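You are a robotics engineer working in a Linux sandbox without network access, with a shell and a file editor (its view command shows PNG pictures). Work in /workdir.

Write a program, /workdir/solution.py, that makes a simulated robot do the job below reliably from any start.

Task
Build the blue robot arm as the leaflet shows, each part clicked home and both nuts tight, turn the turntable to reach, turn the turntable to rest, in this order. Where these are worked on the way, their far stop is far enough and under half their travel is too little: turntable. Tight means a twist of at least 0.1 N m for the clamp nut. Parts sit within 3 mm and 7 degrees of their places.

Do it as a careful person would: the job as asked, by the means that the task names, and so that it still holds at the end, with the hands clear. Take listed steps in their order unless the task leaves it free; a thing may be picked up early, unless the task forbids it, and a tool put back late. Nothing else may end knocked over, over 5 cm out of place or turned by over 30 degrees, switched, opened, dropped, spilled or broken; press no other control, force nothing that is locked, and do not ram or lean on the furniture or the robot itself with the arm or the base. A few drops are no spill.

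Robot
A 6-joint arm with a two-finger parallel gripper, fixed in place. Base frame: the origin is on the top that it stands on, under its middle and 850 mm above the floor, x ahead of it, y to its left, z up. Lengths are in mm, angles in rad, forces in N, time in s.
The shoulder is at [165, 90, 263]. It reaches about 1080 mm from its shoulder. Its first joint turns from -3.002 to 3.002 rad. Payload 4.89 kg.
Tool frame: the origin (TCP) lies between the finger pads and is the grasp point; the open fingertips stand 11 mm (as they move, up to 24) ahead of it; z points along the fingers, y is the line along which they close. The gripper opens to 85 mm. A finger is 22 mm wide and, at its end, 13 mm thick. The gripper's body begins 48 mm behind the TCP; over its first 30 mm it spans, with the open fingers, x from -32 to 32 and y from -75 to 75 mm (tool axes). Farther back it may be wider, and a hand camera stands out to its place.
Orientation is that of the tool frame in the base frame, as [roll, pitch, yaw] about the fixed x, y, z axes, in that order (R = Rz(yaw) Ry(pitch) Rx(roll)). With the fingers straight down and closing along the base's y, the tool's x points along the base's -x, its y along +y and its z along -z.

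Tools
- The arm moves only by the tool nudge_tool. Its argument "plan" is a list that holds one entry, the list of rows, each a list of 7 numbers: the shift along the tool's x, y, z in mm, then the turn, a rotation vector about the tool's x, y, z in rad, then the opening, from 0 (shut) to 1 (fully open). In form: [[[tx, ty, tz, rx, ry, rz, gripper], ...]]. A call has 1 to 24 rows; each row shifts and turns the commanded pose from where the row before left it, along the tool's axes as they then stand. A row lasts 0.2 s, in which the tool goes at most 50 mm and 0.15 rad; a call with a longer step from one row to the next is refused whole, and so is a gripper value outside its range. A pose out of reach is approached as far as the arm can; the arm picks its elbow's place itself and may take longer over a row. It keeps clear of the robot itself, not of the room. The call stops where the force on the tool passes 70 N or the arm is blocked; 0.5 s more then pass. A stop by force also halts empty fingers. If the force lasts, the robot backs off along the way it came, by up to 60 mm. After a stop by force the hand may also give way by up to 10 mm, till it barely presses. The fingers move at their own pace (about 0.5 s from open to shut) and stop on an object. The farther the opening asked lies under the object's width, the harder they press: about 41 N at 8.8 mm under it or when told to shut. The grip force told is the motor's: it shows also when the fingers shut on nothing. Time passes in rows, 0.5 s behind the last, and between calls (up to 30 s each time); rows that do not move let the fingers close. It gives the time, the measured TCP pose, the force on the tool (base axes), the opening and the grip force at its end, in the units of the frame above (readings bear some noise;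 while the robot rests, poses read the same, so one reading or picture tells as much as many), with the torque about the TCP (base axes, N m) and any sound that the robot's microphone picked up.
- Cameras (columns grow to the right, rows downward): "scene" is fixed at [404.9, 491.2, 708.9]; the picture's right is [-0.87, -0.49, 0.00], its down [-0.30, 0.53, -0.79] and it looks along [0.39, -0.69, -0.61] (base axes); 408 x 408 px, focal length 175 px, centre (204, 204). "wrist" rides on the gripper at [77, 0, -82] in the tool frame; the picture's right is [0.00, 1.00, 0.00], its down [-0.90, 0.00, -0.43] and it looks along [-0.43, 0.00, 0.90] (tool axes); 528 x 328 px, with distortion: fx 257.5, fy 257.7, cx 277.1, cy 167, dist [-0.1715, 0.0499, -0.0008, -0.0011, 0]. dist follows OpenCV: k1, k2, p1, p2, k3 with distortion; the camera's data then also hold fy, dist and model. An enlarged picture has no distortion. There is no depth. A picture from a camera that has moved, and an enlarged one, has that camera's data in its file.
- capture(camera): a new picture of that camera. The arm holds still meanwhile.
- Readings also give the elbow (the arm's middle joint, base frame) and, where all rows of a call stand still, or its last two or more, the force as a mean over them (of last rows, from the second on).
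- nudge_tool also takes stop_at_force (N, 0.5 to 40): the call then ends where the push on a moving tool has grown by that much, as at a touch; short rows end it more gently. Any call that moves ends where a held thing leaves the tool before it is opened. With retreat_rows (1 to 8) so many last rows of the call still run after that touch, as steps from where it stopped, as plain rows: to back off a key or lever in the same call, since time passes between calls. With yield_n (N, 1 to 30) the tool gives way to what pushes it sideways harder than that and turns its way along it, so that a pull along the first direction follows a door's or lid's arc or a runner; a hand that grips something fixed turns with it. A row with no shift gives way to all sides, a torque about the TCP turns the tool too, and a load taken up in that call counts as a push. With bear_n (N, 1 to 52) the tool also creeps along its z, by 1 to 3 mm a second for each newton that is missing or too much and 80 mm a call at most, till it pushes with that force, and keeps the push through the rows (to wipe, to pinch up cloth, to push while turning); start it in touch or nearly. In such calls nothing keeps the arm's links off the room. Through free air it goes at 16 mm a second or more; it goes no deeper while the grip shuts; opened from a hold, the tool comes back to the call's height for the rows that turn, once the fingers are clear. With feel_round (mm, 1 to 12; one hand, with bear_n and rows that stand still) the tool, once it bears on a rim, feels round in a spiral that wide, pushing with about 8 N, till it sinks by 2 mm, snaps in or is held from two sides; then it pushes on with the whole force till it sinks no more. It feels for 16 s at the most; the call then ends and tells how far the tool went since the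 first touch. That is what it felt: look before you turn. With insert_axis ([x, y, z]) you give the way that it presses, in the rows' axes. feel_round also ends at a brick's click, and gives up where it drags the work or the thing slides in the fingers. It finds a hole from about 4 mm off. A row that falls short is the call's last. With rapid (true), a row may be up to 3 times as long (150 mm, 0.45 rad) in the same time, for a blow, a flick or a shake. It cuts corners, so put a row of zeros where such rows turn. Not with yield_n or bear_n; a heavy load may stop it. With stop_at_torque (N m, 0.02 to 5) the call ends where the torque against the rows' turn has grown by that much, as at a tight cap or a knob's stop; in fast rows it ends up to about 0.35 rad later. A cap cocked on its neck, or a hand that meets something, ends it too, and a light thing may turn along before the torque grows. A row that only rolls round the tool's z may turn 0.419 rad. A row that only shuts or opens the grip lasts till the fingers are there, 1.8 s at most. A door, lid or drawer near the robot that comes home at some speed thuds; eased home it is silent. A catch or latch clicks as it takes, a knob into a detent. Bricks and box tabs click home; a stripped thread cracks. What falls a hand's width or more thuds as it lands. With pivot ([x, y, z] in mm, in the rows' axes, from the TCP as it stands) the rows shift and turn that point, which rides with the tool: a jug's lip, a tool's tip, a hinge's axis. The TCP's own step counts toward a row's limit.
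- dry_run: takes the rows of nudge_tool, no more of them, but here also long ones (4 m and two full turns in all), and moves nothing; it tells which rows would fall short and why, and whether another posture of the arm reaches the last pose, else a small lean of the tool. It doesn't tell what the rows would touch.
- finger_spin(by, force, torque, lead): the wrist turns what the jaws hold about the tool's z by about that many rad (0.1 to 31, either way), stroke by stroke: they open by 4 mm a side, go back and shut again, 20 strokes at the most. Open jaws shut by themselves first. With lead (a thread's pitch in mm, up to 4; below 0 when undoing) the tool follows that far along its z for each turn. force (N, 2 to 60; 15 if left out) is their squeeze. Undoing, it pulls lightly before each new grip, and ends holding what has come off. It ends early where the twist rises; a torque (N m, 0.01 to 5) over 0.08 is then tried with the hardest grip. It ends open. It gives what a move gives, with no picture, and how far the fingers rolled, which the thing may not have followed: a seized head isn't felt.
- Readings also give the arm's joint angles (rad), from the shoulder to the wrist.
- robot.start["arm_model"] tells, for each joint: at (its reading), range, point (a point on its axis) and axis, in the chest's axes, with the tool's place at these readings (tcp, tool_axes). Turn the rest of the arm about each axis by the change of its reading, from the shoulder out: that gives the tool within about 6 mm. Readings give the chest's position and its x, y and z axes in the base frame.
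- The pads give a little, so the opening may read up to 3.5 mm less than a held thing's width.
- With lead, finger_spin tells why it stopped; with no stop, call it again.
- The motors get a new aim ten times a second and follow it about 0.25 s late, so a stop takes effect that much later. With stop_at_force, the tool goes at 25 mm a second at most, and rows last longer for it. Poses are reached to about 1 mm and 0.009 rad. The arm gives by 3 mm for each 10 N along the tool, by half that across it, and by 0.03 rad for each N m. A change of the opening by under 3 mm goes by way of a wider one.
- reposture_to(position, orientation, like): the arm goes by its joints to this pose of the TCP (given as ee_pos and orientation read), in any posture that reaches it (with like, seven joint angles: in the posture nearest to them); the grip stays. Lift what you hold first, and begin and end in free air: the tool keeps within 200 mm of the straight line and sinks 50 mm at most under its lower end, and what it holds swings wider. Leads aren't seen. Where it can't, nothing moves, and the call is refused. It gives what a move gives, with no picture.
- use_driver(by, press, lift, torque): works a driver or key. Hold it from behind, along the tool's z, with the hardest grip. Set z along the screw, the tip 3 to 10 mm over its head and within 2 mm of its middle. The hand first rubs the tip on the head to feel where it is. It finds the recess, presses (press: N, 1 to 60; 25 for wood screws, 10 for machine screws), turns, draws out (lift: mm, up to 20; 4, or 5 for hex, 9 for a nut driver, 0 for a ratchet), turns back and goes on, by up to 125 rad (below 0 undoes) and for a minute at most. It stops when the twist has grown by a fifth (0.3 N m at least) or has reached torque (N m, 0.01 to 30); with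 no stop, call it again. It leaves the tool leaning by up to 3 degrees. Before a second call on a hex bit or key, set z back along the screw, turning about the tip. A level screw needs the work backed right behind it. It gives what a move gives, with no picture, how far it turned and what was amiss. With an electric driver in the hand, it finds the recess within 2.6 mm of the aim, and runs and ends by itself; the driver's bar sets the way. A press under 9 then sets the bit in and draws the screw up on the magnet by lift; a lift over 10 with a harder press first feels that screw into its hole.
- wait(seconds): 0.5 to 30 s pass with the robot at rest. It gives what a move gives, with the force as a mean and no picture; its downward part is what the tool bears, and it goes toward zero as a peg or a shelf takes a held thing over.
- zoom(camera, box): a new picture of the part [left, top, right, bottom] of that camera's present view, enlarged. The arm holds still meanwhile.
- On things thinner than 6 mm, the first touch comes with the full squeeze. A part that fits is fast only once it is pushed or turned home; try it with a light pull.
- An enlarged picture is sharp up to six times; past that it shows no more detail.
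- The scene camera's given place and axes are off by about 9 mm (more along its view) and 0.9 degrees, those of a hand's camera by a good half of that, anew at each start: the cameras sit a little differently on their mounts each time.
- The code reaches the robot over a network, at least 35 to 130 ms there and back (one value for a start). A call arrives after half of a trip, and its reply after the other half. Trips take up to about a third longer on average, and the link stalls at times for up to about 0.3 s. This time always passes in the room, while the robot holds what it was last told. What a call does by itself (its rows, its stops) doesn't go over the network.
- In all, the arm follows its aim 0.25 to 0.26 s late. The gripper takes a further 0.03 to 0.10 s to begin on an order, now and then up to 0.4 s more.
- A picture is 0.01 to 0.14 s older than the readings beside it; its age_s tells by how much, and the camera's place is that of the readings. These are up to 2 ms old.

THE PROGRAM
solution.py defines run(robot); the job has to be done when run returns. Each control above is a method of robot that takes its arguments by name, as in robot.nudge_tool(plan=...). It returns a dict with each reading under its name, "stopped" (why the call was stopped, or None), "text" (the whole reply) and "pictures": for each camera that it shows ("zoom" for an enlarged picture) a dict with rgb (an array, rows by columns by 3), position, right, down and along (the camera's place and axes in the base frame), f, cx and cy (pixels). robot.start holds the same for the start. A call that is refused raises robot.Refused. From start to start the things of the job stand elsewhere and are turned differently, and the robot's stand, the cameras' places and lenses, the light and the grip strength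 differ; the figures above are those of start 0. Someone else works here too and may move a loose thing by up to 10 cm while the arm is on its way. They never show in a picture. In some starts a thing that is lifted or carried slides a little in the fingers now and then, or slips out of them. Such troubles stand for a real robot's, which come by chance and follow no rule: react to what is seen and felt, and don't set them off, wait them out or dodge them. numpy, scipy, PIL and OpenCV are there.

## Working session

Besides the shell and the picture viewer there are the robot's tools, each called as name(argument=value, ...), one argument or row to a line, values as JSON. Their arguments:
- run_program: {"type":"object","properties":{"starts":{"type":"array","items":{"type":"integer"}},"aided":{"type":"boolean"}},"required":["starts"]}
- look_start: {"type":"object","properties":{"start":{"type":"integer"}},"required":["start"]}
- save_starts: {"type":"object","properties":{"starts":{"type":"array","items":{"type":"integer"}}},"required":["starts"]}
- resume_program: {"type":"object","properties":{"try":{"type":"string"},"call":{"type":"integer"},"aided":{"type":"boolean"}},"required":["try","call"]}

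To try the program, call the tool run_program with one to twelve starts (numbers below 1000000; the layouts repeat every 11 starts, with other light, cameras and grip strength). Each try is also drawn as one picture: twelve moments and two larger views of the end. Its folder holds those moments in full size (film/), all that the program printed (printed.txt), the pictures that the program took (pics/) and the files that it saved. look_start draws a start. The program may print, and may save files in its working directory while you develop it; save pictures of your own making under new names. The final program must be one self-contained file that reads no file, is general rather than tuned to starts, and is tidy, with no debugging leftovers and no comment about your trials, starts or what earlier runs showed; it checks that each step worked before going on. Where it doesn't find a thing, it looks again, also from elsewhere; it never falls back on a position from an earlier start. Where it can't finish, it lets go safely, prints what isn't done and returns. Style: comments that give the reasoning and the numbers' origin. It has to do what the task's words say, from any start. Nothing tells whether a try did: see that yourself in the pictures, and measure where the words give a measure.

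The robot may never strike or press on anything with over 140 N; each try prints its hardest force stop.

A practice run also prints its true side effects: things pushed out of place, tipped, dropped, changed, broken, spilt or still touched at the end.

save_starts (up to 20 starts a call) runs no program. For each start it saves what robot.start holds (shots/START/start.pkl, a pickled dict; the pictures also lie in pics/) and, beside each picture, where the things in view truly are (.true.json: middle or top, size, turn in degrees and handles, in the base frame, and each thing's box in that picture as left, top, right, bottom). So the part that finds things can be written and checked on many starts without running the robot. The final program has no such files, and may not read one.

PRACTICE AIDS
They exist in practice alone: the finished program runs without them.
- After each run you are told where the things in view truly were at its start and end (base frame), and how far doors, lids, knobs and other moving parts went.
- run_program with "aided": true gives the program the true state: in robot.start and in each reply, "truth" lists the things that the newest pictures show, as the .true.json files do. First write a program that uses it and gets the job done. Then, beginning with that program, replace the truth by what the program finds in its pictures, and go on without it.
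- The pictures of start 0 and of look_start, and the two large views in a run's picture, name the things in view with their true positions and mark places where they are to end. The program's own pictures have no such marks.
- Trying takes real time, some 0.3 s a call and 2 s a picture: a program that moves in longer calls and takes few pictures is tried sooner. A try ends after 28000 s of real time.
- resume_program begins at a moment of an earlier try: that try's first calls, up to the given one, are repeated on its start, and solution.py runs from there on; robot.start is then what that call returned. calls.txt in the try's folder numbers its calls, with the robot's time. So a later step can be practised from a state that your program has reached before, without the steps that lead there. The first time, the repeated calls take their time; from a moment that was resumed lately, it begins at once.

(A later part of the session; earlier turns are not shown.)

```bash
cd /workdir; sed -n 14,60p runs/044_start135/log.txt | cut -c1-220; sed -n 300,546p src/g_plan.py
```

```text
 192   examine 0.60 [ 533.  -506.6    8. ][ 0.1  0.2 -4.2] moved 0.8 0.03 ['o5', 'o6']
 192   seen z-axis 1.00 support 0.60
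 192   take w16.7+12 tip[-0.  0.  8.] dir[0.3 0.  1. ] lean 15 roll -0.4 cost 35.6 PARK 
 204   SETBACK it no longer lies where it did
 204 == left clamp nut  rt 382 cpu 174
 213   examine 0.58 [ 532.8 -506.8    8. ][ 0.1 -0.1 -4.5] moved 0.2 3.14 ['o7', 'o8']
 213   seen z-axis 1.00 support 0.58
 213   take w16.7+12 tip[-0.  0.  8.] dir[0.3 0.  1. ] lean 15 roll 0.4 cost 35.6 PARK 
 236   holds w16.8 27N [0.1 0.  0.3][0.  0.1 0. ]
 236   parking [ 534.1 -526.7   20.9][180.   0. -60.] [ 534.1 -526.7   20.9][180.   0. -60.]
 244   regard 0.23 0.44 drift 0.3 [-0.6  0.  -2.2][  0.  -16.5  -0. ] SLIP
 244   parking [ 488.8 -542.6   40.7][-180.    72.8 -150. ] [ 486.2 -544.1   16.3][ 90. -45. 120.]
 255   regard 0.32 0.42 drift 0.4 [0.6 0.2 0.5][ 0.2 -0.5 -0. ] 
 261 == left clamp nut  rt 446 cpu 192
 272   examine 0.31 [ 493.1 -542.4   16.2][  0.  -89.2   5.5] moved 5.4 2.75 ['o9', 'o10']
 272   seen z-axis 0.01 support 0.31
 272   search 2 {'left clam': 0.49}
 272   examine 0.61 [ 484.1 -544.7   20.9][-180.     0.1   -0.9] moved 0.0 0.10 ['o11', 'o12']
 272   seen z-axis -1.00 support 0.61
 272   NOW ON ITS HEAD
 272   SETBACK dev: on its head now
 272 == left clamp nut  rt 455 cpu 195
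 279   examine 0.60 [ 484.  -544.6   20.9][179.8   0.1 172.6] moved 0.1 3.14 ['o13', 'o14']
 279   seen z-axis -1.00 support 0.60
 279   take w16.7+12 tip[-0.  0.  8.] dir[0.3 0.  1. ] lean 15 roll 0.4 cost 35.6 PARK 
 296   holds w16.8 26N [ 0.   0.  -1.4][ 0. -0.  0.]
 296   parking [ 534.1 -526.7   22.4][180.   0. -60.] [ 534.1 -526.7   20.9][180.   0. -60.]
 303   regard 0.60 0.61 drift 0.3 [-0.  -0.1 -0. ][ 0.   0.4 -0. ] 
 308 == left clamp nut  rt 486 cpu 206
 316   examine 0.58 [ 533.5 -527.3   20.9][-179.9   -0.1  -63.3] moved 0.8 0.06 ['o15', 'o16']
 316   seen z-axis -1.00 support 0.58
 316   take w16.7+12 tip[-0.  0.  8.] dir[0.3 0.  1. ] lean 15 roll 0.1 cost 35.6 PARK 
 332   holds w16.7 26N [ 0.3  0.  -0.3][ 0.  -0.4  0. ]
 332   parking [ 534.1 -526.7   21.3][180.   0. -60.] [ 534.1 -526.7   20.9][180.   0. -60.]
 337   regard 0.46 0.61 drift 0.3 [0.3 0.3 0.2][-0.   0.4 -0. ] 
 340      nudge_ {'stop_at_force': 3} h=-76.2 F [0.4 0.1 0.9] w16.7 ['stopped in row 8: force']
 342 == left clamp nut  rt 517 cpu 216
 350   examine 0.57 [ 533.5 -526.8   20.9][-179.8    0.1  -62.4] moved 0.6 0.04 ['o17', 'o18']
 350   seen z-axis -1.00 support 0.57
 350   take w16.7+12 tip[-0.  0.  8.] dir[0.3 0.  1. ] lean 15 roll 0.3 cost 35.6 PARK 
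 370   holds w16.7 27N [-0.   0.  -0.2][0.  0.5 0. ]
 370   parking [ 534.1 -526.7   21.4][180.   0. -60.] [ 534.1 -526.7   20.9][180.   0. -60.]
 376   regard 0.42 0.62 drift 0.2 [-0.2  0.5 -0.2][ 0.   0.3 -0. ] 
 380 == left clamp nut  rt 551 cpu 227
 389   examine 0.56 [ 534.  -526.9   20.9][-179.9   -0.2  -56.9] moved 0.2 0.05 ['o19', 'o20']
 389   seen z-axis -1.00 support 0.56
 389   take w16.7+12 tip[-0.  0.  8.] dir[0.3 0.  1. ] lean 15 roll -0.3 cost 35.6 PARK 
                spread = np.sqrt(touch.var(1).sum())          # friction resists a twist in proportion to this
                hold = ((2.5 / spread) ** 2 + 40 / sure + np.square((weight - middle) / 12 / spread).sum()
                        + ((middle[1] - offset) / 12) ** 2 + (depth / 30) ** 2)
                lever = np.hypot(*(centre + middle[0] * ahead + middle[1] * side)[:2])        # it goes home along its z
                push = (lever / 2.5 / spread) ** 2
                if self.part.threaded and (ahead[2] > -0.999 or offset):
                    push = np.inf                             # the wrist has to spin it about that axis
                position = centre + side * offset + ahead * (tip - fingertip(width))
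                rows += [(pose(position, R), width, hold, push) for R in turns]
        return rows

    def own_cost(self, g):
        """The cost of the part's other features being in the hand's way."""
        points = apply(inv(self.G[g]), self.part.solid.skin)
        boxes, beside = swept(self.width[g], ROOM, APPROACH), abs(points[:, 1]) > self.width[g] / 2 + 0.7
        return crowding(min(nearest(points[beside], boxes[:4]), nearest(points[::3], boxes[4:])))

    def slant(self, R, steepest):
        """For each of the part's symmetries and each grasp: the cost of the hand's lean if the part is turned so."""
        ups = np.array([R[2, :3] @ S[:3, :3] for S in self.part.symmetries])
        lean = np.arccos(np.clip(-ups @ self.G[:, :3, 2].T, -1, 1))
        return np.where(lean < steepest, (lean / 0.8) ** 2, np.inf)

    def headroom(self, R):
        """For each of the part's symmetries and each grasp: how far the open hand's lowest point is over the part's."""
        ups = np.array([R[2, :3] @ S[:3, :3] for S in self.part.symmetries])
        heights = np.einsum("si,gij->sgj", ups, self.G[:, :3])
        over = heights[..., 3] - (self.part.solid.corners @ ups.T).min(0)[:, None]
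        for width in set(self.width):
            same = self.width == width
            over[:, same] += (heights[:, same, :3] @ box_corners(swept(width, ROOM)).T).min(2)
        return over

    def taking(self, R):
        """For each grasp: the cost of using it on the part lying so on an empty, level surface."""
        lowness = np.vectorize(lambda height: crowding(over_ground(height)))(self.headroom(R))
        return (self.slant(R, STEEPEST) + lowness).min(0)

    def leaving(self, R):
        """For each of the part's symmetries and each grasp: the cost of letting it go in this attitude. It has to fall
        a few mm where the hand would meet the ground first."""
        drop = np.maximum(0, 2 - self.headroom(R))
        return self.slant(R, STEEPEST) + np.where(drop < 12, drop / 2, np.inf)

    def releases(self):
        """The ways to put the part down, as (the number of a resting attitude, the attitude that it is let go in, the
        cost for each grasp). Let go on a corner it topples, so it can be turned farther than the hand can lean."""
        part, ways = self.part, []
        for rest, (R, steady) in enumerate(zip(part.rests, part.steadiness)):
            for tilt, k in [(0, 0), *itertools.product((0.3, 0.6, 0.9, 1.15, 1.35), range(8))]:
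                tilted, farther = (pose(turn=a * level(k * np.pi / 4))[:3, :3] @ R for a in (tilt, tilt + 0.15))
                if not tilt or (part.falls_to(tilted[2], R) and part.falls_to(farther[2], R)):
                    fall = np.subtract(*(((part.weight_at - part.solid.corners) @ A[2]).max() for A in (tilted, R)))
                    risk = (0.35 / steady) ** 2 * (1 + fall / 3) + (tilt > 0) + 2 * tilt
                    ways.append((rest, tilted, self.leaving(tilted).min(0) + risk))
        return ways

    def spurn(self, g):
        """Makes a grasp that has failed, and those like it, dearer: by twice as much each time."""
        alike = (self.width == self.width[g]) & (self.G[:, :3, 2] @ self.G[g, :3, 2] > 0.95)
        self.hold = self.hold + 1.5 * alike * 2 ** self.failures
        self.failures += alike


# The grasp's number, the part's pose that it goes with, how much wider the fingers open, whether it leads straight
# to the seat, how far askew it comes, and the cost of the whole way to the seat.
Step = collections.namedtuple("Step", "g T room straight twist cost")


class Planner:
    """Finds how to get a part to its seat: in one go, or by putting it down in between, turned or in better reach."""

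    def __init__(self, bench, part, more=(), gone=()):
        self.bench, self.part, self.grasps = bench, part, part.grasps
        self.seat = bench.seat_of(part)
        self.here, self.there = (Space(bench, [part, *gone], apply(T, part.solid.centre), more)
                                 for T in (part.T, self.seat))
        self.seat_slant = self.grasps.slant(self.seat, 1.65)
        self.seat_bound = self.seat_slant.min(0) + self.grasps.push
        self.at_seat = functools.lru_cache(None)(self.at_seat)

    def at_seat(self, g):
        """The seat's pose (of those that look alike) that suits this grasp, and the cost beyond seat_bound."""
        G, width, seats = self.grasps.G[g], self.grasps.width[g], [self.seat @ S for S in self.part.symmetries]
        best, cost = cheapest(self.seat_slant[:, g] - np.nan_to_num(self.seat_slant[:, g].min(), posinf=0),
                              lambda s: self.there.grip_cost(seats[s] @ G, width, TIGHT, self.part.depth + HOVER))
        return (None if best is None else seats[best[0]]), cost

    def at_rest(self, space, T, g):
        """How wide the fingers open for this grasp on the part lying at T, and the cost."""
        G, width = self.grasps.G[g], self.grasps.width[g]
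        cost = space.grip_cost(T @ G, width, ROOM, LIFT)
        tight = 0.7 + space.grip_cost(T @ G, width, TIGHT, LIFT) if cost > 0.7 else np.inf
        return (ROOM, cost) if cost <= tight else (TIGHT, tight)

    def by_parking(self, onward):
        """For each grasp: the cost of putting the part down and going on, given that of going on from each rest."""
        return AGAIN + np.min([cost + onward[rest] for rest, _, cost in self.grasps.releases], axis=0)

    def onward(self):
        """For each resting attitude: the cost of the best way on to the seat, and its first grasp."""
        grasps = self.grasps
        takings = [grasps.taking(R) + grasps.hold for R in self.part.rests]
        ways = [cheapest(cost + self.seat_bound,
                         lambda g: np.inf if grasps.own_cost(g) == np.inf else grasps.own_cost(g) + self.at_seat(g)[1])
                for cost in takings]
        for _ in range(2):
            later = self.by_parking([cost for _, cost in ways])
            ways = [min(way, cheapest(cost + later, grasps.own_cost), key=lambda way: way[1])
                    for way, cost in zip(ways, takings)]
        return [cost for _, cost in ways], [index and index[0] for index, _ in ways]

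    def first_step(self, straight=True, twist=0.0):
        """The best way to begin, or None; unless straight is allowed it is one that puts the part down again.

        With a twist the fingers come that much askew, so that they turn the part where it lies as they shut.
        """
        grasps = self.grasps
        bounds = grasps.slant(self.part.T, STEEPEST) + grasps.hold

        @functools.lru_cache(None)
        def taking(s, g):
            if grasps.own_cost(g) == np.inf:
                return None, None, np.inf
            T = self.part.T @ self.part.symmetries[s]
            T, room, cost = self.twisting(T, g, twist) if twist else (T, *self.at_rest(self.here, T, g))
            balks = sum(abs(line @ (T @ grasps.G[g])[:3, 1]) > 0.8 for line in self.part.balked)
            return T, room, cost + grasps.own_cost(g) + 4 * balks

        best, cost = None, np.inf
        if straight:
            best, cost = cheapest(bounds + self.seat_bound, lambda s, g: taking(s, g)[2] if taking(s, g)[2] == np.inf
                                  else taking(s, g)[2] + self.at_seat(g)[1])
        if cost > AGAIN + 2:
            other, longer = cheapest(bounds + self.by_parking(self.onward[0]), lambda s, g: taking(s, g)[2])
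            if longer < cost:
                best, cost, straight = other, longer, False
        return best and Step(best[1], *taking(*best)[:2], straight, twist, cost)

    def twisting(self, T, g, twist):
        """For a grasp that comes askew: the pose into which it turns the part, how wide it opens, and the cost."""
        G, width, skin = self.grasps.G[g], self.grasps.width[g], self.part.solid.skin[::3]
        turned = about(apply(T @ G, Z * (fingertip(width) - 4)), twist * Z) @ T
        room = round(ROOM + 24 * np.tan(abs(twist)) + width * (1 / np.cos(twist) - 1))
        cost = self.here.grip_cost(turned @ G, width, room, 10) if width + room < FULL else np.inf
        if cost < np.inf:
            points = apply(turned, skin)
            if (nearest(apply(inv(turned @ G) @ T, skin), swept(width + room, 0, APPROACH)) < 2
                    or np.any(points[:, 2] < self.bench.ground(points) - 1.5) or self.bench.taken(points, self.part)
                    or self.at_rest(self.here, turned, g)[1] == np.inf):
                cost = np.inf
        return turned, room, cost

    def shove(self):
        """For a part that cannot be gripped where it lies: a push that takes it to where it can be, or else farthest
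        into the open, with the hand's pose and opening at its start. None if there is no such push."""
        bench, part, grasps = self.bench, self.part, self.grasps
        points, weight = apply(part.T, part.solid.skin[::2]), apply(part.T, part.weight_at)

        def astray(point):
            """How far a point is beyond the room between the board's front and the back of the base."""
            return (abs(apply(inv(bench.board), point)[:2] - (0, 95)) - (305, 170)).max()

        def hemmed(point):
            return np.linalg.norm(point - bench.board[:3, 3]) - 2 * np.linalg.norm(point - bench.base[:3, 3])

        def pushes():
            lesser = []
            for far, k in itertools.product((30, 60, 100, 140), range(16)):
                push = far * level(heading(bench.board[:3, 0]) + k * np.pi / 8)
                if astray(weight + push) > max(0, astray(weight)) or any(
                        np.mean(bench.ground(moved) > moved[:, 2] + 2) > 0.02 or bench.taken(moved, part)
                        for moved in points + np.linspace(push / 6, push, 6)[:, None]):
                    continue
                end, space = bench.tipped(part, shifted(part.T, push)), Space(bench, [part], weight + push)
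                _, cost = cheapest(grasps.slant(end, 0.9) + grasps.hold,
                                   lambda s, g: np.inf if grasps.own_cost(g) == np.inf
                                   else grasps.own_cost(g) + self.at_rest(space, end @ part.symmetries[s], g)[1])
                if cost < 6:
                    yield push
                elif far < 100 and hemmed(weight + push) < hemmed(weight):
                    lesser.append(push)
            yield from sorted(lesser, key=lambda push: hemmed(weight + push))

        for push in pushes():
            for width, side in ((0, 0), (70, 1), (70, -1)):
                T = self.behind(points, weight, push, width, side)
                course = Course(self.here, [(np.eye(4), swept(width))])
                if T is not None and course.route(drawn_back(T, APPROACH), overhead(T), 7):
                    return push, T, width
        return None

    def behind(self, points, weight, push, width, side):
        """A pose from which a fingertip (side 1 or -1; with 0, both) can push through the weight of a thing with these
        points, or None."""
        hand, way, tip = swept(width, 0, APPROACH), unit(push), pose((0, -side * (width / 2 + 6), -fingertip(width)))
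        leans = leanings((0.25, 0.5, 0.8), heading(way))
        heights = np.unique(self.bench.ground(weight + np.linspace(-30 * way, push, 8))) + 2.5
        for lean, height, aside, k in itertools.product(leans, heights, (0, 6, -6), range(4)):
            T = pose(weight + aside * cross(Z, way), axes(lean - Z, level(heading(way) + k * np.pi / 2))) @ tip
            T = raised(T, height - apply(T, box_corners(hand))[:, 2].min())
            if links(T) is None or self.here.clearance(shifted(T, -10 * way), hand) < 2.5:
                continue
            while nearest(apply(inv(T), points), hand) < 3:
                T = shifted(T, -2 * way)
            touches = nearest(apply(inv(shifted(T, 9 * way + 1.5 * Z)), points), swept(width)[:4]) == 0
            if touches and all(self.here.clearance(shifted(T, step), hand) > 2.5
                               for step in np.linspace(0 * push, push + 4 * way, 8)):
                return T
        return None

    def parking(self, g, H):
        """Where on the parts board to put down the part, held by grasp g at H in the tool's frame, so that it can be
        taken on from there, even once the whole arm is built: its pose as it is let go, and as it will lie then.
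        None if there is no such place."""
        bench, part, grasps = self.bench, self.part, self.grasps
        onward, following = self.onward
        space = Space(bench, [part], more=bench.to_come(part))
        spots, corners = space.spots(part)[:40], part.solid.corners
        turns = [pose(turn=Z * k * np.pi / 6)[:3, :3] for k in range(12)]
        for rest, tilted, costs in sorted(grasps.releases, key=lambda way: way[2][g] + onward[way[0]])[:6]:
            if costs[g] + onward[rest] == np.inf:
                break
            R, G = part.rests[rest], grasps.G[following[rest]]
            S = part.symmetries[grasps.leaving(tilted)[:, g].argmin()]
            again = min(part.symmetries, key=lambda S: (R[2] @ (S @ G)[:3, :3]) @ Z + abs((R[2] @ (S @ G)[:3, :3]) @ Y))
            foot = corners[(corners @ tilted[2]).argmin()]
            drop = max(0, 2 - ((apply(S @ inv(H), box_corners(swept(grasps.width[g], ROOM))) - foot) @ tilted[2]).min())

            def poses(i, k):
                lying = bench.laid(part, turns[k] @ R, spots[i])
                return pose((*apply(lying, foot)[:2], BOARD[2] + drop), turns[k] @ tilted) @ pose(-foot) @ S, lying

            def trouble(i, k):
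                leaving, lying = poses(i, k)
                if (np.any(abs(apply(inv(bench.board) @ lying, corners)[:, :2]) > np.subtract(BOARD[:2], 6))
                        or min(nearest(apply(inv(T), space.few), part.solid.boxes) for T in (leaving, lying)) < 14):
                    return np.inf
                cost = space.grip_cost(leaving @ inv(H), grasps.width[g], ROOM, LIFT)
                return cost if cost == np.inf else cost + self.at_rest(space, lying @ again, following[rest])[1]

            best, _ = cheapest(np.add.outer(0.3 * np.arange(len(spots)), np.zeros(len(turns))), trouble)
            if best:
                return poses(*best)
        return None
```

```bash
cd /workdir; sed -n 1,420p src/h_job.py
```

```text
# ---------------------------------------------------------------- the job

PITCH = 0.8                   # of the M5 studs
TIGHT_TWIST = 0.11            # N m; a nut is tight from 0.1 on


def insist(step, *arguments):
    """Takes a step, and up to twice more if it meets with a setback."""
    for _ in range(2):
        with contextlib.suppress(Setback):
            return step(*arguments)
    return step(*arguments)


class Job:
    def __init__(self, robot):
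        self.arm, self.bench = Robot(robot), Bench()
        self.held = self.H = self.grip = None     # the held part, its pose in the tool's frame, the grasp's number
        self.reached = self.rested = False
        self.knocks, self.doubts = 0, []

    # ------------------------------------------------------------ moving

    def check_hold(self):
        """A part that has left the fingers will first be sought right under them: in its seat, if that is there."""
        arm, part = self.arm, self.held
        if part and (arm.width < part.grasps.width[self.grip] - 5 or "left the tool" in (arm.stopped or "")):
            T, seat, self.held = arm.T @ self.H, self.bench.seat_of(part), None
            part.T = seat if np.linalg.norm((T - seat)[:2, 3]) < 15 else self.bench.laid(part, T[:3, :3], arm.T[:3, 3])
            raise Setback("it slipped out of the fingers")

    def course(self):
        """The ways open to the hand as it is now, with what it holds."""
        arm = self.arm
        bodies = [(np.eye(4), swept(round(arm.width)))] + ([(self.H, self.held.solid.boxes)] if self.held else [])
        return Course(Space(self.bench, [self.held], arm.T[:3, 3]), bodies)

    def travel(self, goal, opening=None):
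        """Goes to a tool pose by a free way. An empty hand takes a narrower opening first, a wider one on arrival."""
        arm = self.arm
        opening = arm.aim if self.held or opening is None else min(FULL, opening)
        if opening < arm.aim:
            arm.open(opening)
        stops = self.course().way(arm.T, goal)
        if stops is None:
            raise NoWay("no free way was found")
        for stop in stops:
            arrived = arm.move(stop)
            self.check_hold()
            if not arrived:
                self.knocks += "force" in arm.stopped
                if self.knocks > 2:
                    raise Stuck("the arm keeps meeting something that has not been seen")
                raise Blocked(f"the arm stopped on its way: {arm.stopped}")
        if opening > arm.aim:
            arm.open(opening)

    def visit(self, target, distance, rolls=(0,), acrosses=(0,), **wishes):
        """Brings the camera before a point; tells whether there is a free place for it and a way there."""
        T = Space(self.bench).stance(target, distance, rolls, acrosses, **wishes)
        if T is not None:
            with contextlib.suppress(NoWay):
                self.travel(T, FULL)
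                return True
        return False

    # ------------------------------------------------------------ looking

    def close_looks(self, target, size, distance=210):
        """Two views of a point along sight lines that lie well apart."""
        views, sight = [], None
        for _ in range(2):
            if any(self.visit(target, far, (0, 1.5, -1.5), (0, 0.45, -0.45), unlike=sight)
                   for far in (distance, 1.5 * distance)):
                views.append(self.arm.look(target, size))
                sight = target - views[-1].camera[:3, 3]
        if not views:
            raise Setback("the camera cannot be brought there")
        return views

    def find_base(self):
        """Finds the base by its blue turntable, from high over the bench ahead, then to either side."""
        arm = self.arm
        arm.move(within_reach(raised(arm.T, max(0, 400 - arm.T[2, 3]))))
        for bearing in (0, -0.5, 0.5, -1, 0):
            outward = level(bearing)
            arm.move(tool_pose(FIRST_AXIS + 520 * outward + 250 * Z, 0.45 * outward - Z, 0))
            sketch = Sketch(arm.look(FIRST_AXIS + 720 * outward - 263 * Z, 2000, balance=True), 2.5)
            spots = [sketch.rays_end(seed, DECK) for seed in sketch.blobs("blue", 6000)]
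            spots = [spot for spot in spots if np.linalg.norm(spot - FIRST_AXIS) < 1200][:4]
            T, support = max((spot_stand(arm.look(spot, 260, balance=True)) for spot in spots),
                             key=score_of, default=(None, 0))
            if support > FAIR:
                self.bench.set_stand(T, T)
                if self.calibrate():
                    return
        raise Stuck("the base was not found")

    def seek_base(self):
        """Finds the base anew when it is not as it was: someone may have moved it."""
        last = self.bench.base[:3, 3]
        if not any(self.visit(last, 520, (roll,)) and self.bench.spot_work(self.arm.look(last, 440))
                   for roll in (0, 1.5, -1.5)):
            raise Stuck("the base is no longer to be found")

    def look_at_work(self, point=(-60, 0, 120), size=300, distance=380):
        """Two views of a point in the turntable's frame, or else of the whole arm, in which the base and the
        turntable have been followed."""
        for _ in range(2):
            views = self.close_looks(apply(self.bench.turntable, point), size, distance)
            if self.bench.track(views, True, WIDELY) > FAIR:
                break
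            self.seek_base()
        return views

    def calibrate(self):
        """The camera sits up to a centimetre off its told place. Views of the base that differ in distance, in roll
        and in where it lies in the picture tell that from the base's own place."""
        target, views = self.bench.base[:3, 3] + 60 * Z, []
        for distance, roll, across in ((400, 0, 0), (270, 0, 0.55), (180, 0, 0),
                                       (270, 1.6, -0.5), (220, -1.6, 0), (270, -1.6, 0.5)):
            if self.visit(target, distance, (roll,), (across,)):
                views.append(self.arm.look(target, 140))
        if len(views) < 4:
            return False
        T, supports = calibrate(SOLIDS["stand"], self.bench.base, views)
        if sorted(supports)[1] < 0.8 * SURE:      # glare may spoil one view
            self.arm.mount[:] = np.eye(4)
            return False
        self.bench.set_stand(T, T)
        return True

    def bring_base_near(self):
        """The nuts are spun with the hand upright, which the arm can do to 915 mm from its first axis. A base that
        stands too far off for that is slid nearer by its servo cradle (48 mm wide), though less than 5 cm."""
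        arm, bench = self.arm, self.bench
        first = bench.base[:3, 3]
        inward = (FIRST_AXIS - first) * (1, 1, 0)
        way = min(44, np.linalg.norm(inward) - 845)
        if way < 20:
            return
        grips = [within_reach(bench.turntable @ pose((0, -3, 70.7 + fingertip(48)), axes(-Z, side * Y)))
                 for side in SIDES]
        grip = min(grips, key=lambda T: abs(roll_of(T) + 0.5))
        self.travel(within_reach(raised(grip, 35)), 48 + ROOM)
        if arm.move(grip, step=5, stop_at_force=6) or gap(arm.T, grip)[0] < 2:
            arm.open(0)
            start, goal = arm.T, shifted(arm.T, way * unit(inward))
            for _ in range(3):        # the arm gives by some mm under the 12 N that it takes
                if gap(arm.T, goal)[0] < 2 or not arm.move(goal, step=3, stop_at_force=30):
                    break
            moved = (arm.T[:3, 3] - start[:3, 3]) * (1, 1, 0)
            bench.set_stand(shifted(bench.base, moved), shifted(bench.turntable, moved))
        self.let_go(48 + ROOM)
        self.look_at_work(40 * Z, 200, 280)

    def find_board(self):
        """The parts lie on and round a plywood board before the base."""
        bench, views = self.bench, []
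        for x in (-180, -420, 120):
            if self.visit(apply(bench.base, (x, -200, 0)), 620):
                views.append(self.arm.look(apply(bench.base, (x, -200, 0)), 2000))
                score, T = bench.spot_board(views)
                if score > 0.6:
                    bench.board = T
                    return
        raise Stuck("the parts board was not found")

    def tiles(self, rings):
        """Overlapping views, 230 x 370 mm large: first of the board itself, then of what is round it."""
        bench, views = self.bench, []
        spots = [[(x, 0, 0) for x in range(-340, 341, 170)] + [(x, 0, 0.4) for x in range(255, -256, -170)],
                 [(x, y, 0) for y in (-190, 190) for x in range(-425, 426, 170)] + [(510, 0, 0), (-510, 0, 0)]]
        for x, y, across in itertools.chain(*spots[:rings]):
            target = apply(bench.board, (x, y, 0))
            if self.visit(target, 400, acrosses=(across,)):       # the tiles overlap, so one may be left out
                views.append(self.arm.look(target, 230))
        return views

    def survey(self, views):
        """Brings what is known of the loose parts up to date with these views."""
        bench = self.bench
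        for part in bench.loose():
            if part.T is not None and any(view.inside(view.project(part.middle)[0], 25) for view in views):
                T, support = bench.measure(part, part.T, views, (4, 2, 1.5))
                part.T = T if support > FAIR else None
        bench.search([part for part in bench.loose() if part.T is None], views)

    def look_round(self):
        """Looks over all the loose parts again, to find any that has been moved into the way."""
        self.survey(self.tiles(1))
        self.bench.felt.clear()

    def find_parts(self):
        views = self.tiles(1)
        self.bench.fit_board(views)
        self.survey(views)

    def locate(self, part):
        """Measures a part from close by. If it isn't where it was, it is sought round there, then farther and farther.

        In deep shade few edges show: a fair match will do if it comes up again at the same place, or if none is better.
        """
        bench, last, best = self.bench, None if part.T is None else part.middle, (None, FAIR, None)
        for rings in (None, 0, 1, 2, 2):
            if rings is not None:
                part.T = None
                if rings or last is not None:
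                    self.survey(self.tiles(rings) if rings else self.close_looks(last * (1, 1, 0), 270, 330))
            if part.T is None:
                continue
            seemed = part.middle
            views = self.close_looks(seemed, part.size)
            part.T, support = bench.examine(part, views)
            if support < PLAIN:
                T = part.T
                if bench.search([part], views, PLAIN)[part] > 1.1 * support:
                    T, support = bench.examine(part, views)
                part.T = T
            if support > (FAIR if rings == 0 and np.linalg.norm(part.middle - last) < 5 else 0.8 * SURE):
                return views if np.linalg.norm(part.middle - seemed) < 12 else self.locate(part)
            best = max(best, (part.T, support, views), key=score_of)
            if rings is not None:
                part.not_at.append(seemed)
        part.T, _, views = best
        if part.T is None:
            raise Stuck(f"the {part.name} was not found")
        part.not_at.clear()
        return views

    def regard(self, view):
        """Sees where the held part is between the pads.

        One picture tells little along its sight line. So a small shift is taken to lie across that line; a large one
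        is a slide, which goes straight down, or a swing about the pads.
        """
        arm, solid = self.arm, self.held.solid
        T, pads, close = arm.T @ self.H, apply(arm.T, Z * (fingertip(arm.width) - 4)), arm.T[:3, 1]
        sight, down = (pose(pads, axes(way - close * (way @ close), cross(close, way)))
                       for way in (pads - view.camera[:3, 3], -Z))
        P, support = fit(solid, T, [view], (1.5, 1), (), (1, 0.3, 0.15, 0.01, 0.015, 0.01), sight)
        shifted_far = gap(P, T, apply(inv(T), pads))[0] > 1.2
        if shifted_far or support < SURE:
            firsts = [shifted(about(pads, swing * close) @ T, far * down[:3, 2])
                      for far, swing in itertools.product((0, 4, 9), (0, -0.2, 0.2, -0.45, 0.45))]
            slid, other = max((fit(solid, T, [view], (4, 2, 1), (), (0.3, 0.3, 5, 0.01, 0.15, 0.01), down, first=first)
                               for first in firsts), key=score_of)
            if other > support + (-0.03 if shifted_far else 0.1):
                P, support = slid, other
        if support > 0.7 * FAIR:
            self.H = inv(arm.T) @ P

    def inspect(self):
        """Looks over all that has been built; what has come off counts as loose again. Tells whether all sits."""
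        bench, shares = self.bench, {"base": 1.0, "turntable": 1.0}
        built, split = [part for part in bench.parts if part.seated], bench.parts.index(bench.named("upper arm"))
        for group, low in ((bench.parts[:split], True), (bench.parts[split:], False)):
            parts = [part for part in group if part.seated]
            if not parts:
                continue
            corners = np.vstack([apply(inv(bench.turntable) @ part.T, part.solid.corners) for part in parts])
            middle, size = (corners.min(0) + corners.max(0)) / 2, 0.7 * np.linalg.norm(np.ptp(corners, axis=0)) + 30
            if low:
                views = self.look_at_work(middle, max(size, 160), 300)
            else:
                views = self.close_looks(apply(bench.turntable, middle), size, 300)
                bench.track(views, False, WIDELY)
            shares.update({part.name: bench.in_seat(part, views) for part in parts})
        # A part that shows well in its seat vouches for the one that carries it, which may be all but hidden by now.
        for part in reversed(built):
            if shares[part.name] > FAIR:
                shares[part.carrier] = 1.0
        for part in built:
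            shares[part.name] = min(shares[part.name], shares.get(part.carrier, 0.0))
            part.seated = shares[part.name] > FAINT
        return all(part.seated for part in built)

    # ------------------------------------------------------------ handling

    def take(self, part, step, views):
        """Grips a part as planned, after a last look from right before it."""
        arm, bench, grasps = self.arm, self.bench, part.grasps
        G, width = grasps.G[step.g], grasps.width[step.g]
        self.travel(drawn_back(step.T @ G, APPROACH), width + step.room)
        view = arm.look(part.middle, part.size)
        blockers = bench.things(but=[part])
        T, support = fit(part.solid, part.T, [view], (4, 2, 1.5), blockers, (4, 4, 0.05, 0.004, 0.004, 0.1))
        far, turned = gap(T, part.T, part.solid.centre)
        if support < 0.6 * FAIR or far > 3 or (turned > 0.08 and not part.threaded):
            raise Moved("it no longer lies where it did")
        loose = 1, 1, 0.05, 0.004, 0.004, 1e-3 if part.threaded else 0.03
        T, _ = fit(part.solid, part.T, views + [view], (1.5, 1), blockers, loose)
        part.T = T @ inv(part.T) @ step.T
        goal = part.T @ G
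        arm.settle(drawn_back(goal, 20), within=(0.6, 0.008))
        if arm.move(goal, step=4, stop_at_force=6) and gap(arm.T, goal)[0] > 0.7:
            arm.move(goal, stop_at_force=6)
        if gap(arm.T, goal)[0] > 2.5:
            arm.move(drawn_back(goal, APPROACH), step=10)
            part.balked.append(goal[:3, 1])
            raise Blocked("the fingers met something on their way to it")
        arm.open(0)
        if not -4.5 < arm.width - width < 3:
            shut = arm.width
            if step.twist and shut > width:
                self.draw_in(part, goal, width, step.room)
                part.T = shifted(T, (arm.T - goal)[:3, 3] * (1, 1, 0))
            self.let_go(width + step.room)
            part.balked.append(goal[:3, 1])
            raise Blocked(f"the fingers shut to {shut:.0f} mm on it, not to {width:.0f}")
        part.balked.clear()
        # The pads centre and align the part; only its place between them is left as it was.
        off = inv(arm.T) @ goal
        self.held, self.grip, self.H = part, step.g, pose(off[:3, 3] * (1, 0, 1), rotvec(off) * Y) @ inv(G)
        if step.twist:
            self.let_go(width + ROOM)
        elif self.is_fast():
            if part.threaded:
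                self.tighten()
            self.leave_seated(part)
        else:
            arm.move(*self.course().lift_off(arm.T), step=12)
            self.check_hold()

    def draw_in(self, part, grip, width, room):
        """A part may jam askew between the pads instead of turning. Held so, it is drawn towards the board, where it
        is easier to get at, as far as the way is free."""
        space = Space(self.bench, [part], grip[:3, 3])
        inward = unit((self.bench.board[:3, 3] - part.middle) * (1, 1, 0))
        stops = (shifted(grip, way * inward + Z) for way in (20, 40, 60))
        free = itertools.takewhile(lambda T: space.grip_cost(T, width, room, 10) < np.inf, stops)
        self.arm.move(*free, step=4, stop_at_force=5)

    def is_fast(self):
        """Tries a held part that stands in its seat with a light pull: it may have clicked unheard."""
        arm, part, start = self.arm, self.held, self.arm.T
        off = apply(arm.T @ self.H, part.solid.centre) - apply(self.bench.seat_of(part), part.solid.centre)
        if np.hypot(*off[:2]) > 5 or not -10 < off[2] < part.depth:
            return False
        # The arm gives by 3 mm under the 10 N that would lift the base.
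        came = arm.move(raised(start, 7), step=1, stop_at_force=5)
        self.check_hold()
        if not came:
            arm.move(start)
        return not came

    def leave_seated(self, part):
        """Lets go of a part that is home, and sees that it stays there."""
        self.let_go(part.grasps.width[self.grip] + TIGHT)
        part.T, part.seated = self.bench.seat_of(part), True
        if self.bench.in_seat(part, [self.arm.look(part.middle, part.size)]) < FAIR and not self.inspect():
            raise Setback("it is not seen in its seat")

    def let_go(self, opening, back=APPROACH):
        arm = self.arm
        if self.held:
            self.held.T, self.held = arm.T @ self.H, None
        arm.open(min(FULL, opening))
        arm.move(within_reach(drawn_back(arm.T, back)), step=8)

    def park(self, planner):
        """Puts the held part down on the board."""
        arm, part, width = self.arm, self.held, self.held.grasps.width[self.grip]
        for _ in range(3):
            H, place = self.H, planner.parking(self.grip, self.H)
            if place is None:
                raise Blocked("there is no room to put it down")
            leaving, lying = place
            self.travel(raised(leaving @ inv(H), 20))
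            self.regard(arm.look(apply(arm.T @ H, part.solid.centre), part.size))
            if np.all(np.less(gap(H, self.H, part.solid.centre), (2, 0.08))):
                break
        stands = apply(leaving, part.solid.corners)[:, 2].min() < BOARD[2] + 0.1       # else it has to fall a few mm
        above = arm.T
        arm.move(raised(above, -24 if stands else -20), step=2.5, stop_at_force=3)
        self.check_hold()
        if gap(above, arm.T)[0] < 12:         # the board is 20 mm down, and no unseen slide makes up 8 of them
            self.bench.felt.append(apply(leaving, part.solid.centre))
            arm.move(raised(above, 15), step=8)
            raise Blocked("something is in the way where it was to be put down")
        # A part that is to topple needs room to do so between the fingers.
        topples = all(angle(leaving[2, :3], (lying @ S)[2, :3]) > 0.2 for S in part.symmetries)
        wide = topples and Space(self.bench, [part], arm.T[:3, 3]).clearance(arm.T, swept(width, 40, APPROACH)) > 3
        self.let_go(width + (40 if wide else ROOM), 2 * APPROACH if topples else APPROACH)
        part.T = lying

    def insert(self, planner):
        """Brings the held part over its seat, lines it up by one picture of both, and puts it home."""
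        arm, bench, part = self.arm, self.bench, self.held
        way_round, width = inv(planner.seat) @ planner.at_seat(self.grip)[0], part.grasps.width[self.grip]
        base, sought = "only" if part.carrier == "base" else False, False

        def goal(height):
            # A joint keeps the turn that it has as it clicks, and such turns add up along the arm. The turntable cannot
            # pass its stop, so a seeming turn past it is not handed on, as far as a joint's play (0.02 rad) allows.
            squared = pose(turn=np.clip(-bench.turned, 0, 0.02) * Z)
            return raised(bench.seat_of(part) @ squared @ way_round @ inv(self.H), height)

        for _ in range(4):
            self.travel(goal(part.depth + HOVER))
            aim = goal(0)
            view = arm.look(bench.seat_of(part)[:3, 3] + (part.depth + 10) * Z, max(110, part.size + 20))
            self.regard(view)
            seen = any(bench.track([view], base, reaches, [(part.solid, arm.T @ self.H)]) > FAIR
                       for reaches in (CLOSELY, WIDELY))
            # If the work doesn't show, it has been moved or the hand hides it: views from elsewhere do for both.
            sought = not seen and not sought
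            if sought:
                self.look_at_work()
            slide = gap(self.H, inv(part.grasps.G[self.grip]))[0]
            if part.threaded and (np.hypot(*self.H[:2, 3]) > 1.3 or slide > 3.5):
                raise Setback("it has slid too far in the fingers to be spun")
            if sought or np.any(np.greater(gap(aim, goal(0)), (3, 0.06))):
                if Space(bench, [part], goal(0)[:3, 3]).grip_cost(goal(0), width, TIGHT, part.depth + 3) == np.inf:
                    raise Setback("as it is held now, the fingers would be in the way")
                continue
            arm.settle(goal(part.depth + 3), self.H[:3, 3], (0.35, 0.006))
            self.check_hold()
            if self.screw_on() if part.threaded else (self.press_home() or (self.height() < 3 and self.is_fast())):
                return self.leave_seated(part)
```

```bash
cd /workdir; sed -n 420,668p src/h_job.py; cat dv.py | head -80
```

```text
                return self.leave_seated(part)
            arm.move(raised(arm.T, part.depth + 6 - self.height()), step=3, stop_at_force=10)
            self.check_hold()
        raise Setback("it did not go into its seat")

    def height(self):
        """Of the held part's foot over its seat; one that is alike on both sides may be held either way up."""
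        return min((self.arm.T @ self.H @ S)[2, 3] for S in self.held.symmetries) - self.bench.seat_of(self.held)[2, 3]

    def bear(self, force, **options):
        """Pushes straight down with this force."""
        self.arm.send([self.arm.T] * 3, bear_n=force, insert_axis=[float(v) for v in -self.arm.T[2, :3]], **options)
        self.check_hold()

    def press_home(self):
        """Lowers the held part to a touch, then feels it in and pushes till it clicks. Tells whether it is home."""
        arm, bench, part = self.arm, self.bench, self.held
        overhang = np.linalg.norm((bench.seat_of(part) - bench.turntable)[:2, 3]) > 60 and part.carrier != "base"
        arm.has_heard("snap")
        touched = not arm.move(raised(arm.T, -self.height() - 5), step=1.5 if overhang else 2.5, stop_at_force=4)
        self.check_hold()
        # Out on the forearm, more than 12 N could tip the base, which weighs little more than that.
        for force in (6, 9, 12) if overhang else (10, 15, 22):
            if arm.has_heard("snap") or (not part.clicks and touched and self.height() < 2.5):
                return True
            if not touched or self.height() < -6:
                return False
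            self.bear(force, feel_round=2)
        return arm.has_heard("snap") or (not part.clicks and self.height() < 2.5)

    def screw_on(self):
        """Sets the held nut on its stud and screws it tight; tells whether it found the stud."""
        arm = self.arm
        # The thread takes it 4.4 mm over the bar; on the stud's end it would stand 6.2 mm over it.
        touched = not arm.move(raised(arm.T, 1.5 - self.height()), step=1.5, stop_at_force=3)
        self.check_hold()
        if touched and self.height() > 5.6:
            self.bear(5, feel_round=2)
        if touched:
            self.tighten()
        return touched

    def tighten(self):
        """Spins the held nut down its stud, clockwise from above, then turns it on with the hardest grip."""
        arm, nut, width = self.arm, self.held, self.held.grasps.width[self.grip]
        seated = pose(self.bench.seat_of(nut)[:3, 3] + nut.grasps.G[self.grip][2, 3] * Z, arm.T[:3, :3])
        nut.T, self.held = arm.T @ self.H, None       # from here on the fingers keep letting go of it

        def spin(by, force, torque):
            text = arm.call("finger_spin", by=by, force=force, torque=torque, lead=PITCH)["text"]
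            arm.aim = width + 8                       # as the call leaves the fingers
            if "nothing" in text:
                self.let_go(width + ROOM)
                raise Setback("it fell off its stud")
            # The tool follows the thread even while the pads slip on the nut, and may creep aside.
            arm.move(raised(seated, max(0, arm.T[2, 3] - seated[2, 3])))
            return "rose to the torque" in text

        def stands_twist():
            arm.open(0)
            arm.send([arm.T @ pose(turn=0.025 * k * Z) for k in range(1, 25)], stop_at_torque=TIGHT_TWIST)
            stood = "torque" in (arm.stopped or "")
            arm.open(width + 8)
            return stood

        # It runs freely for 6 turns, of which a call makes 2 or 3. On the bar the twist grows by 0.1 N m in 0.15 rad.
        # The pads slip at 0.006 N m for each newton of grip, so a weak grip gets it tight but never feels 0.2 N m.
        down = 0
        for _ in range(8):
            if spin(31, 15, 0.06):
                down += 1
                spin(6, 60, 0.2)
                if stands_twist():
                    return
                if down == 3:
                    self.doubts.append(f"the {nut.name} is down, but the pads slip on it under {TIGHT_TWIST} N m")
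                    return
        self.let_go(width + ROOM)
        raise Setback("it did not come down its stud")

    # ------------------------------------------------------------ building

    def plan(self, part, straight=True):
        """A planner and its first step for a part; the step is None if there is no way."""
        planner = Planner(self.bench, part)
        steps = (planner.first_step(straight, twist) for twist in (0, 0.35, -0.35, 0.7, -0.7))
        return planner, next(filter(None, steps), None)

    def handle(self, part, straight=True):
        """Takes a part one step on: into its seat, if that is allowed and can be done in one go."""
        views = self.locate(part)
        planner, step = self.plan(part, straight)
        if step is None:
            return self.make_room(part, planner)
        try:
            self.take(part, step, views)
            if self.held and step.straight:
                self.insert(planner)
            elif self.held:
                self.park(planner)
        except Setback as setback:
            if not isinstance(setback, Moved):
                part.grasps.spurn(step.g)
            raise

    def make_room(self, part, planner):
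        """For a part that cannot be gripped where it lies: moves the loose part that is in the way, or else pushes
        the part itself into the open."""
        arm, bench = self.arm, self.bench
        skin = apply(part.T, part.solid.skin[::9])
        distance = {other: other.solid.distance(apply(inv(other.T), skin)).min()
                    for other in bench.loose() if other is not part and other.T is not None}
        near = sorted((other for other in distance if distance[other] < 40), key=distance.get)
        shove = None if near and Planner(bench, part, gone=near).first_step() else planner.shove()
        if shove is None:
            for other in near:
                if self.plan(other, False)[1]:
                    return self.handle(other, False)
            shove = planner.shove()
        if shove is None:
            raise Blocked("no grip on it was found")
        push, start, opening = shove
        self.travel(drawn_back(start, APPROACH), opening)
        if arm.move(start, step=4, stop_at_force=4):
            arm.move(shifted(start, push + 4 * unit(push)), step=4, stop_at_force=5)
            part.T = bench.tipped(part, shifted(part.T, (arm.T - start)[:3, 3] - 4 * unit(push)))
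        arm.move(shifted(arm.T, -2 * unit(push)), drawn_back(arm.T, APPROACH), step=8)

    def next_part(self):
        """The part to handle next and whether it is to go into its seat. Before the arm rises and reaches out over
        the bench, the parts that would then be hard to get at are moved."""
        part, *later = self.bench.loose()
        if part.name == "upper arm":
            for other in later:
                if other.T is not None and not other.cleared and apply(inv(self.bench.base), other.middle)[1] > -150:
                    other.cleared = True
                    gone = later[:later.index(other)] + [part]
                    step = Planner(self.bench, other, self.bench.to_come(other), gone).first_step()
                    if step is None or step.cost > AGAIN + 4:
                        return other, False
        return part, True

    def recover(self):
        """After a setback: gets the hand empty and free."""
        arm, part = self.arm, self.held
        if part:
            with contextlib.suppress(Setback):
                self.park(Planner(self.bench, part))
            if self.held:
                self.put_aside()
        if arm.aim == 0:
            arm.open(min(FULL, arm.width + TIGHT))

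    def put_aside(self):
        """Sets the held part down as it hangs from the upright hand on the emptiest spot of the board, or, if there is
        no free way there, right where it is."""
        arm, part = self.arm, self.held
        with contextlib.suppress(Setback, Stuck):
            self.travel(within_reach(tool_pose(Space(self.bench, [part]).spots(part)[0] + 150 * Z, -Z, roll_of(arm.T))))
        if self.held:
            corners = apply(arm.T @ self.H, part.solid.corners)
            arm.move(raised(arm.T, (self.bench.ground(corners) - corners[:, 2]).max() - 3), step=4, stop_at_force=3)
            self.let_go(arm.width + TIGHT)

    def build(self):
        """Puts the parts in, in order. The work is looked over at the end, and whenever a part is heard to pop off."""
        tries = collections.Counter()
        while self.bench.loose() or not insist(self.inspect):
            part, straight = self.next_part()
            tries[part] += 1
            if tries[part] > 14:
                raise Stuck(f"the {part.name} could not be put in")
            try:
                self.handle(part, straight)
            except Setback as setback:
                print(f"{part.name}: {setback}")
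                self.recover()
                if isinstance(setback, Blocked):
                    insist(self.look_round)
            if self.arm.has_heard("pop"):
                insist(self.inspect)

    # ------------------------------------------------------------ the turntable

    def astride(self, turned, lean, side):
        """The tool pose with the fingers on either side of the forearm's beam, 12 mm down, at this turntable angle."""
        bench = self.bench
        beam = bench.base @ pose(turn=turned * Z) @ inv(bench.turntable) @ bench.named("forearm").T
        z = unit(np.tan(lean) * unit((bench.base[:3, 3] - FIRST_AXIS) * (1, 1, 0)) - Z)
        return pose(apply(beam, (-56, 0, 10)) - z * fingertip(22), axes(z, side * beam[:3, 0]))

    def turn_to(self, goal):
        """Leads the built arm round to one of its stops between loose fingers, which put no twist on its joints."""
        arm, bench = self.arm, self.bench
        start, way = bench.turned, 1 if goal else -1
        for lean, side in itertools.product(np.arange(0, 0.6, 0.1), SIDES):
            poses = [self.astride(turned, lean, side) for turned in np.linspace(-0.25, REACH + 0.25, 14)]
            if (all(links(T) is not None and links(drawn_back(T, APPROACH)) is not None for T in poses)
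                    and abs(np.diff([roll_of(T) for T in poses])).max() < 1):
                break
        else:
            raise Stuck("the forearm cannot be reached all the way round")
        self.travel(drawn_back(self.astride(start, lean, side), APPROACH), 22)
        if arm.move(self.astride(start, lean, side), step=3, stop_at_force=4):
            # The beam lags the fingers by about 0.07 rad. The last stretch goes at 3 mm a second, for a gentle touch.
            near = goal - way * 0.08
            if way * (near - start) > 0:
                angles = np.linspace(start, near, 2 + int(abs(near - start) / 0.04))
                arm.follow([self.astride(a, lean, side) for a in angles], stop_at_force=7)
            else:
                near = start
            if not arm.stopped:
                angles = np.arange(near, goal + way * 0.2, way * 0.007)
                arm.follow([self.astride(a, lean, side) for a in angles], stop_at_force=4)
            arm.move(self.astride(goal, lean, side), step=2)
            bench.set_stand(bench.base, bench.base @ pose(turn=goal * Z))
        arm.move(drawn_back(arm.T, APPROACH), step=8)
        self.look_at_work()
        return abs(bench.turned - goal) < 0.05

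    def do(self):
        self.find_base()
        self.bring_base_near()
        insist(self.find_board)
        insist(self.find_parts)
        self.build()
        self.reached = any(insist(self.turn_to, REACH) for _ in range(3))
        self.rested = any(insist(self.turn_to, 0) for _ in range(3))

    def finish(self):
        """Leaves the hand empty, open and clear of the work, and tells what is not done."""
        with contextlib.suppress(Setback, Stuck):
            if self.held:
                self.put_aside()
            if self.bench.base is not None:
                self.visit(apply(self.bench.base, (-220, -220, 0)), 420)
        undone = ([f"the {part.name} is not in" for part in self.bench.loose()] + self.doubts
                  + ["the turntable was not turned to REACH"] * (not self.reached)
                  + ["the turntable was not turned back to REST"] * (not self.rested))
        print(f"Not done: {'; '.join(undone)}." if undone else "The arm is built, and was turned to REACH and to REST.")


def run(robot):
    job = Job(robot)
    try:
        job.do()
    except (Stuck, Setback) as trouble:
        print(f"Giving up: {trouble}.")
    job.finish()
import pickle,json,glob,time,sys
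exec(open('/workdir/lib.py').read())
np.set_printoptions(suppress=True,precision=2,linewidth=200)
def show(T): return '%s %s'%(T[:3,3].round(1),Rotation.from_matrix(T[:3,:3]).as_euler('xyz',degrees=True).round(1))
def truth(s):
    out=[]
    for f in sorted(glob.glob('/workdir/shots/%d/pics/*.true.json'%s)):
        for t in json.load(open(f))['things']:
            if not any(o['name']==t['name'] and o['centre']==t['centre'] for o in out): out.append(t)
    return out
def mkview(d,mount,white):
    v=View(dict(rgb=d['rgb'],f=d['f'],cx=d['centre'][0]+.5,cy=d['centre'][1]+.5,position=d['told'][:3,3],along=d['told'][:3,2],right=d['told'][:3,0]),mount,white)
    v.hand=hand_solid(d['width']),d['T']; v.kind=d.get('kind'); return v
def overlay(view,items,zoom=1):
    im=(255*np.clip(view.rgb[...,::-1]*.85,0,1)**.6).astype(np.uint8).copy()
    im=cv2.resize(im,None,fx=zoom,fy=zoom)
    for solid,T in items:
        e=Edges(solid,T,view,1,[],500)
        if len(e.points):
            for p,s in zip(view.project(apply(T,e.points))[0],e.support(T)): cv2.circle(im,tuple(int(k) for k in ((p+.5)*zoom-.5)*16),12,(0,255,255) if s>.3 else (255,0,255),-1,cv2.LINE_AA,4)
    return im
def montage(ims,cols,name='m.png'):
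    ims=list(ims)
    while len(ims)%cols: ims.append(ims[0]*0)
    cv2.imwrite(name,np.vstack([np.hstack(ims[i:i+cols]) for i in range(0,len(ims),cols)]))

import re,os
from PIL import Image
class Run:
    """views of a run, by time"""
    def __init__(s,r,st):
        s.d=glob.glob('/workdir/runs/%03d_start%d'%(r,st))[0]; s.log=open(s.d+'/log.txt').read().split('\n')
        l=[x for x in s.log if 'calibrated True' in x][0]; n=[float(v) for v in re.findall(r'-?\d+\.?\d*',l.split('True')[1])]
        s.base=pose(n[:3],np.radians(n[5])*Z); s.mount=pose(n[6:9],np.array(n[9:12])/1000)
        s.calls=[(int(a.split()[0]),float(a.split()[1])) for a in open(s.d+'/calls.txt') if 'zoom' in a and a.split()[0].isdigit()]
        s.files=sorted(glob.glob(s.d+'/pics/*_zoom.png'),key=lambda f:int(os.path.basename(f).split('_')[0]))
        s.white=white_of(np.array(Image.open(s.files[1]).convert('RGB')))
    def view(s,i,width=85):
        f=s.files[i]; d=json.load(open(f[:-3]+'json')); d['rgb']=np.array(Image.open(f).convert('RGB'))
        v=View(d,s.mount,s.white); v.hand=hand_solid(width),v.told@inv(CAMERA); return v
    def before(s,t,n=2,width=85):
        k=[i for i,c in enumerate(s.calls) if c[1]<=t+0.6][-n:]
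        return [s.view(i,width) for i in k]
    def examines(s):
        cur=None
        for l in s.log:
            if '==' in l: cur=l.split('==')[1].split('  ')[0].replace('ASIDE','').split(' rt')[0].strip()
            if ' examine ' in l:
                n=[float(v) for v in re.findall(r'-?\d+\.?\d*',l.split('moved')[0])]
                yield cur,n[0],n[1],pose(n[2:5],Rotation.from_euler('xyz',n[5:8],degrees=True).as_matrix())
def load_state(f):
    d=pickle.load(open(f,'rb')); b=Bench(); b.base,b.turntable,b.board=d['base'],d['turntable'],d['board']
    for p,(T,s) in zip(b.parts,d['parts']): p.T,p.seated=T,s
    return b,d
def why(b,p,twist=0):
    pl=Planner(b,p); gr=p.grasps; cnt=collections.Counter(); sp=pl.here
    bounds=gr.slant(p.T,STEEPEST)+gr.hold
    for s,g in zip(*np.nonzero(np.isfinite(bounds))):
        if gr.own_cost(g)==np.inf: continue
        T=p.T@p.symmetries[s]@gr.G[g]; w=gr.width[g]; bx=swept(w,TIGHT,APPROACH); c=apply(T,box_corners(bx))
        if links(T) is None or links(drawn_back(T,APPROACH)) is None or links(raised(T,35)) is None: k='reach'
        elif (c[:,2]-b.ground(c,2)).min()<=1.2: k='ground'
        elif not sp.off_furniture(c): k='furn hand'
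        elif nearest(apply(inv(T),sp.points),bx[:4])<1.5: k='fingers'
        elif nearest(apply(inv(T),sp.points),bx)<1.5: k='body'
        elif not sp.arm_fits(T): k='arm'
        elif sp.grip_cost(T,w,TIGHT,35)==np.inf: k='lift'
        else: k='ok'
        cnt[w,k]+=1
    print(dict(cnt))
```

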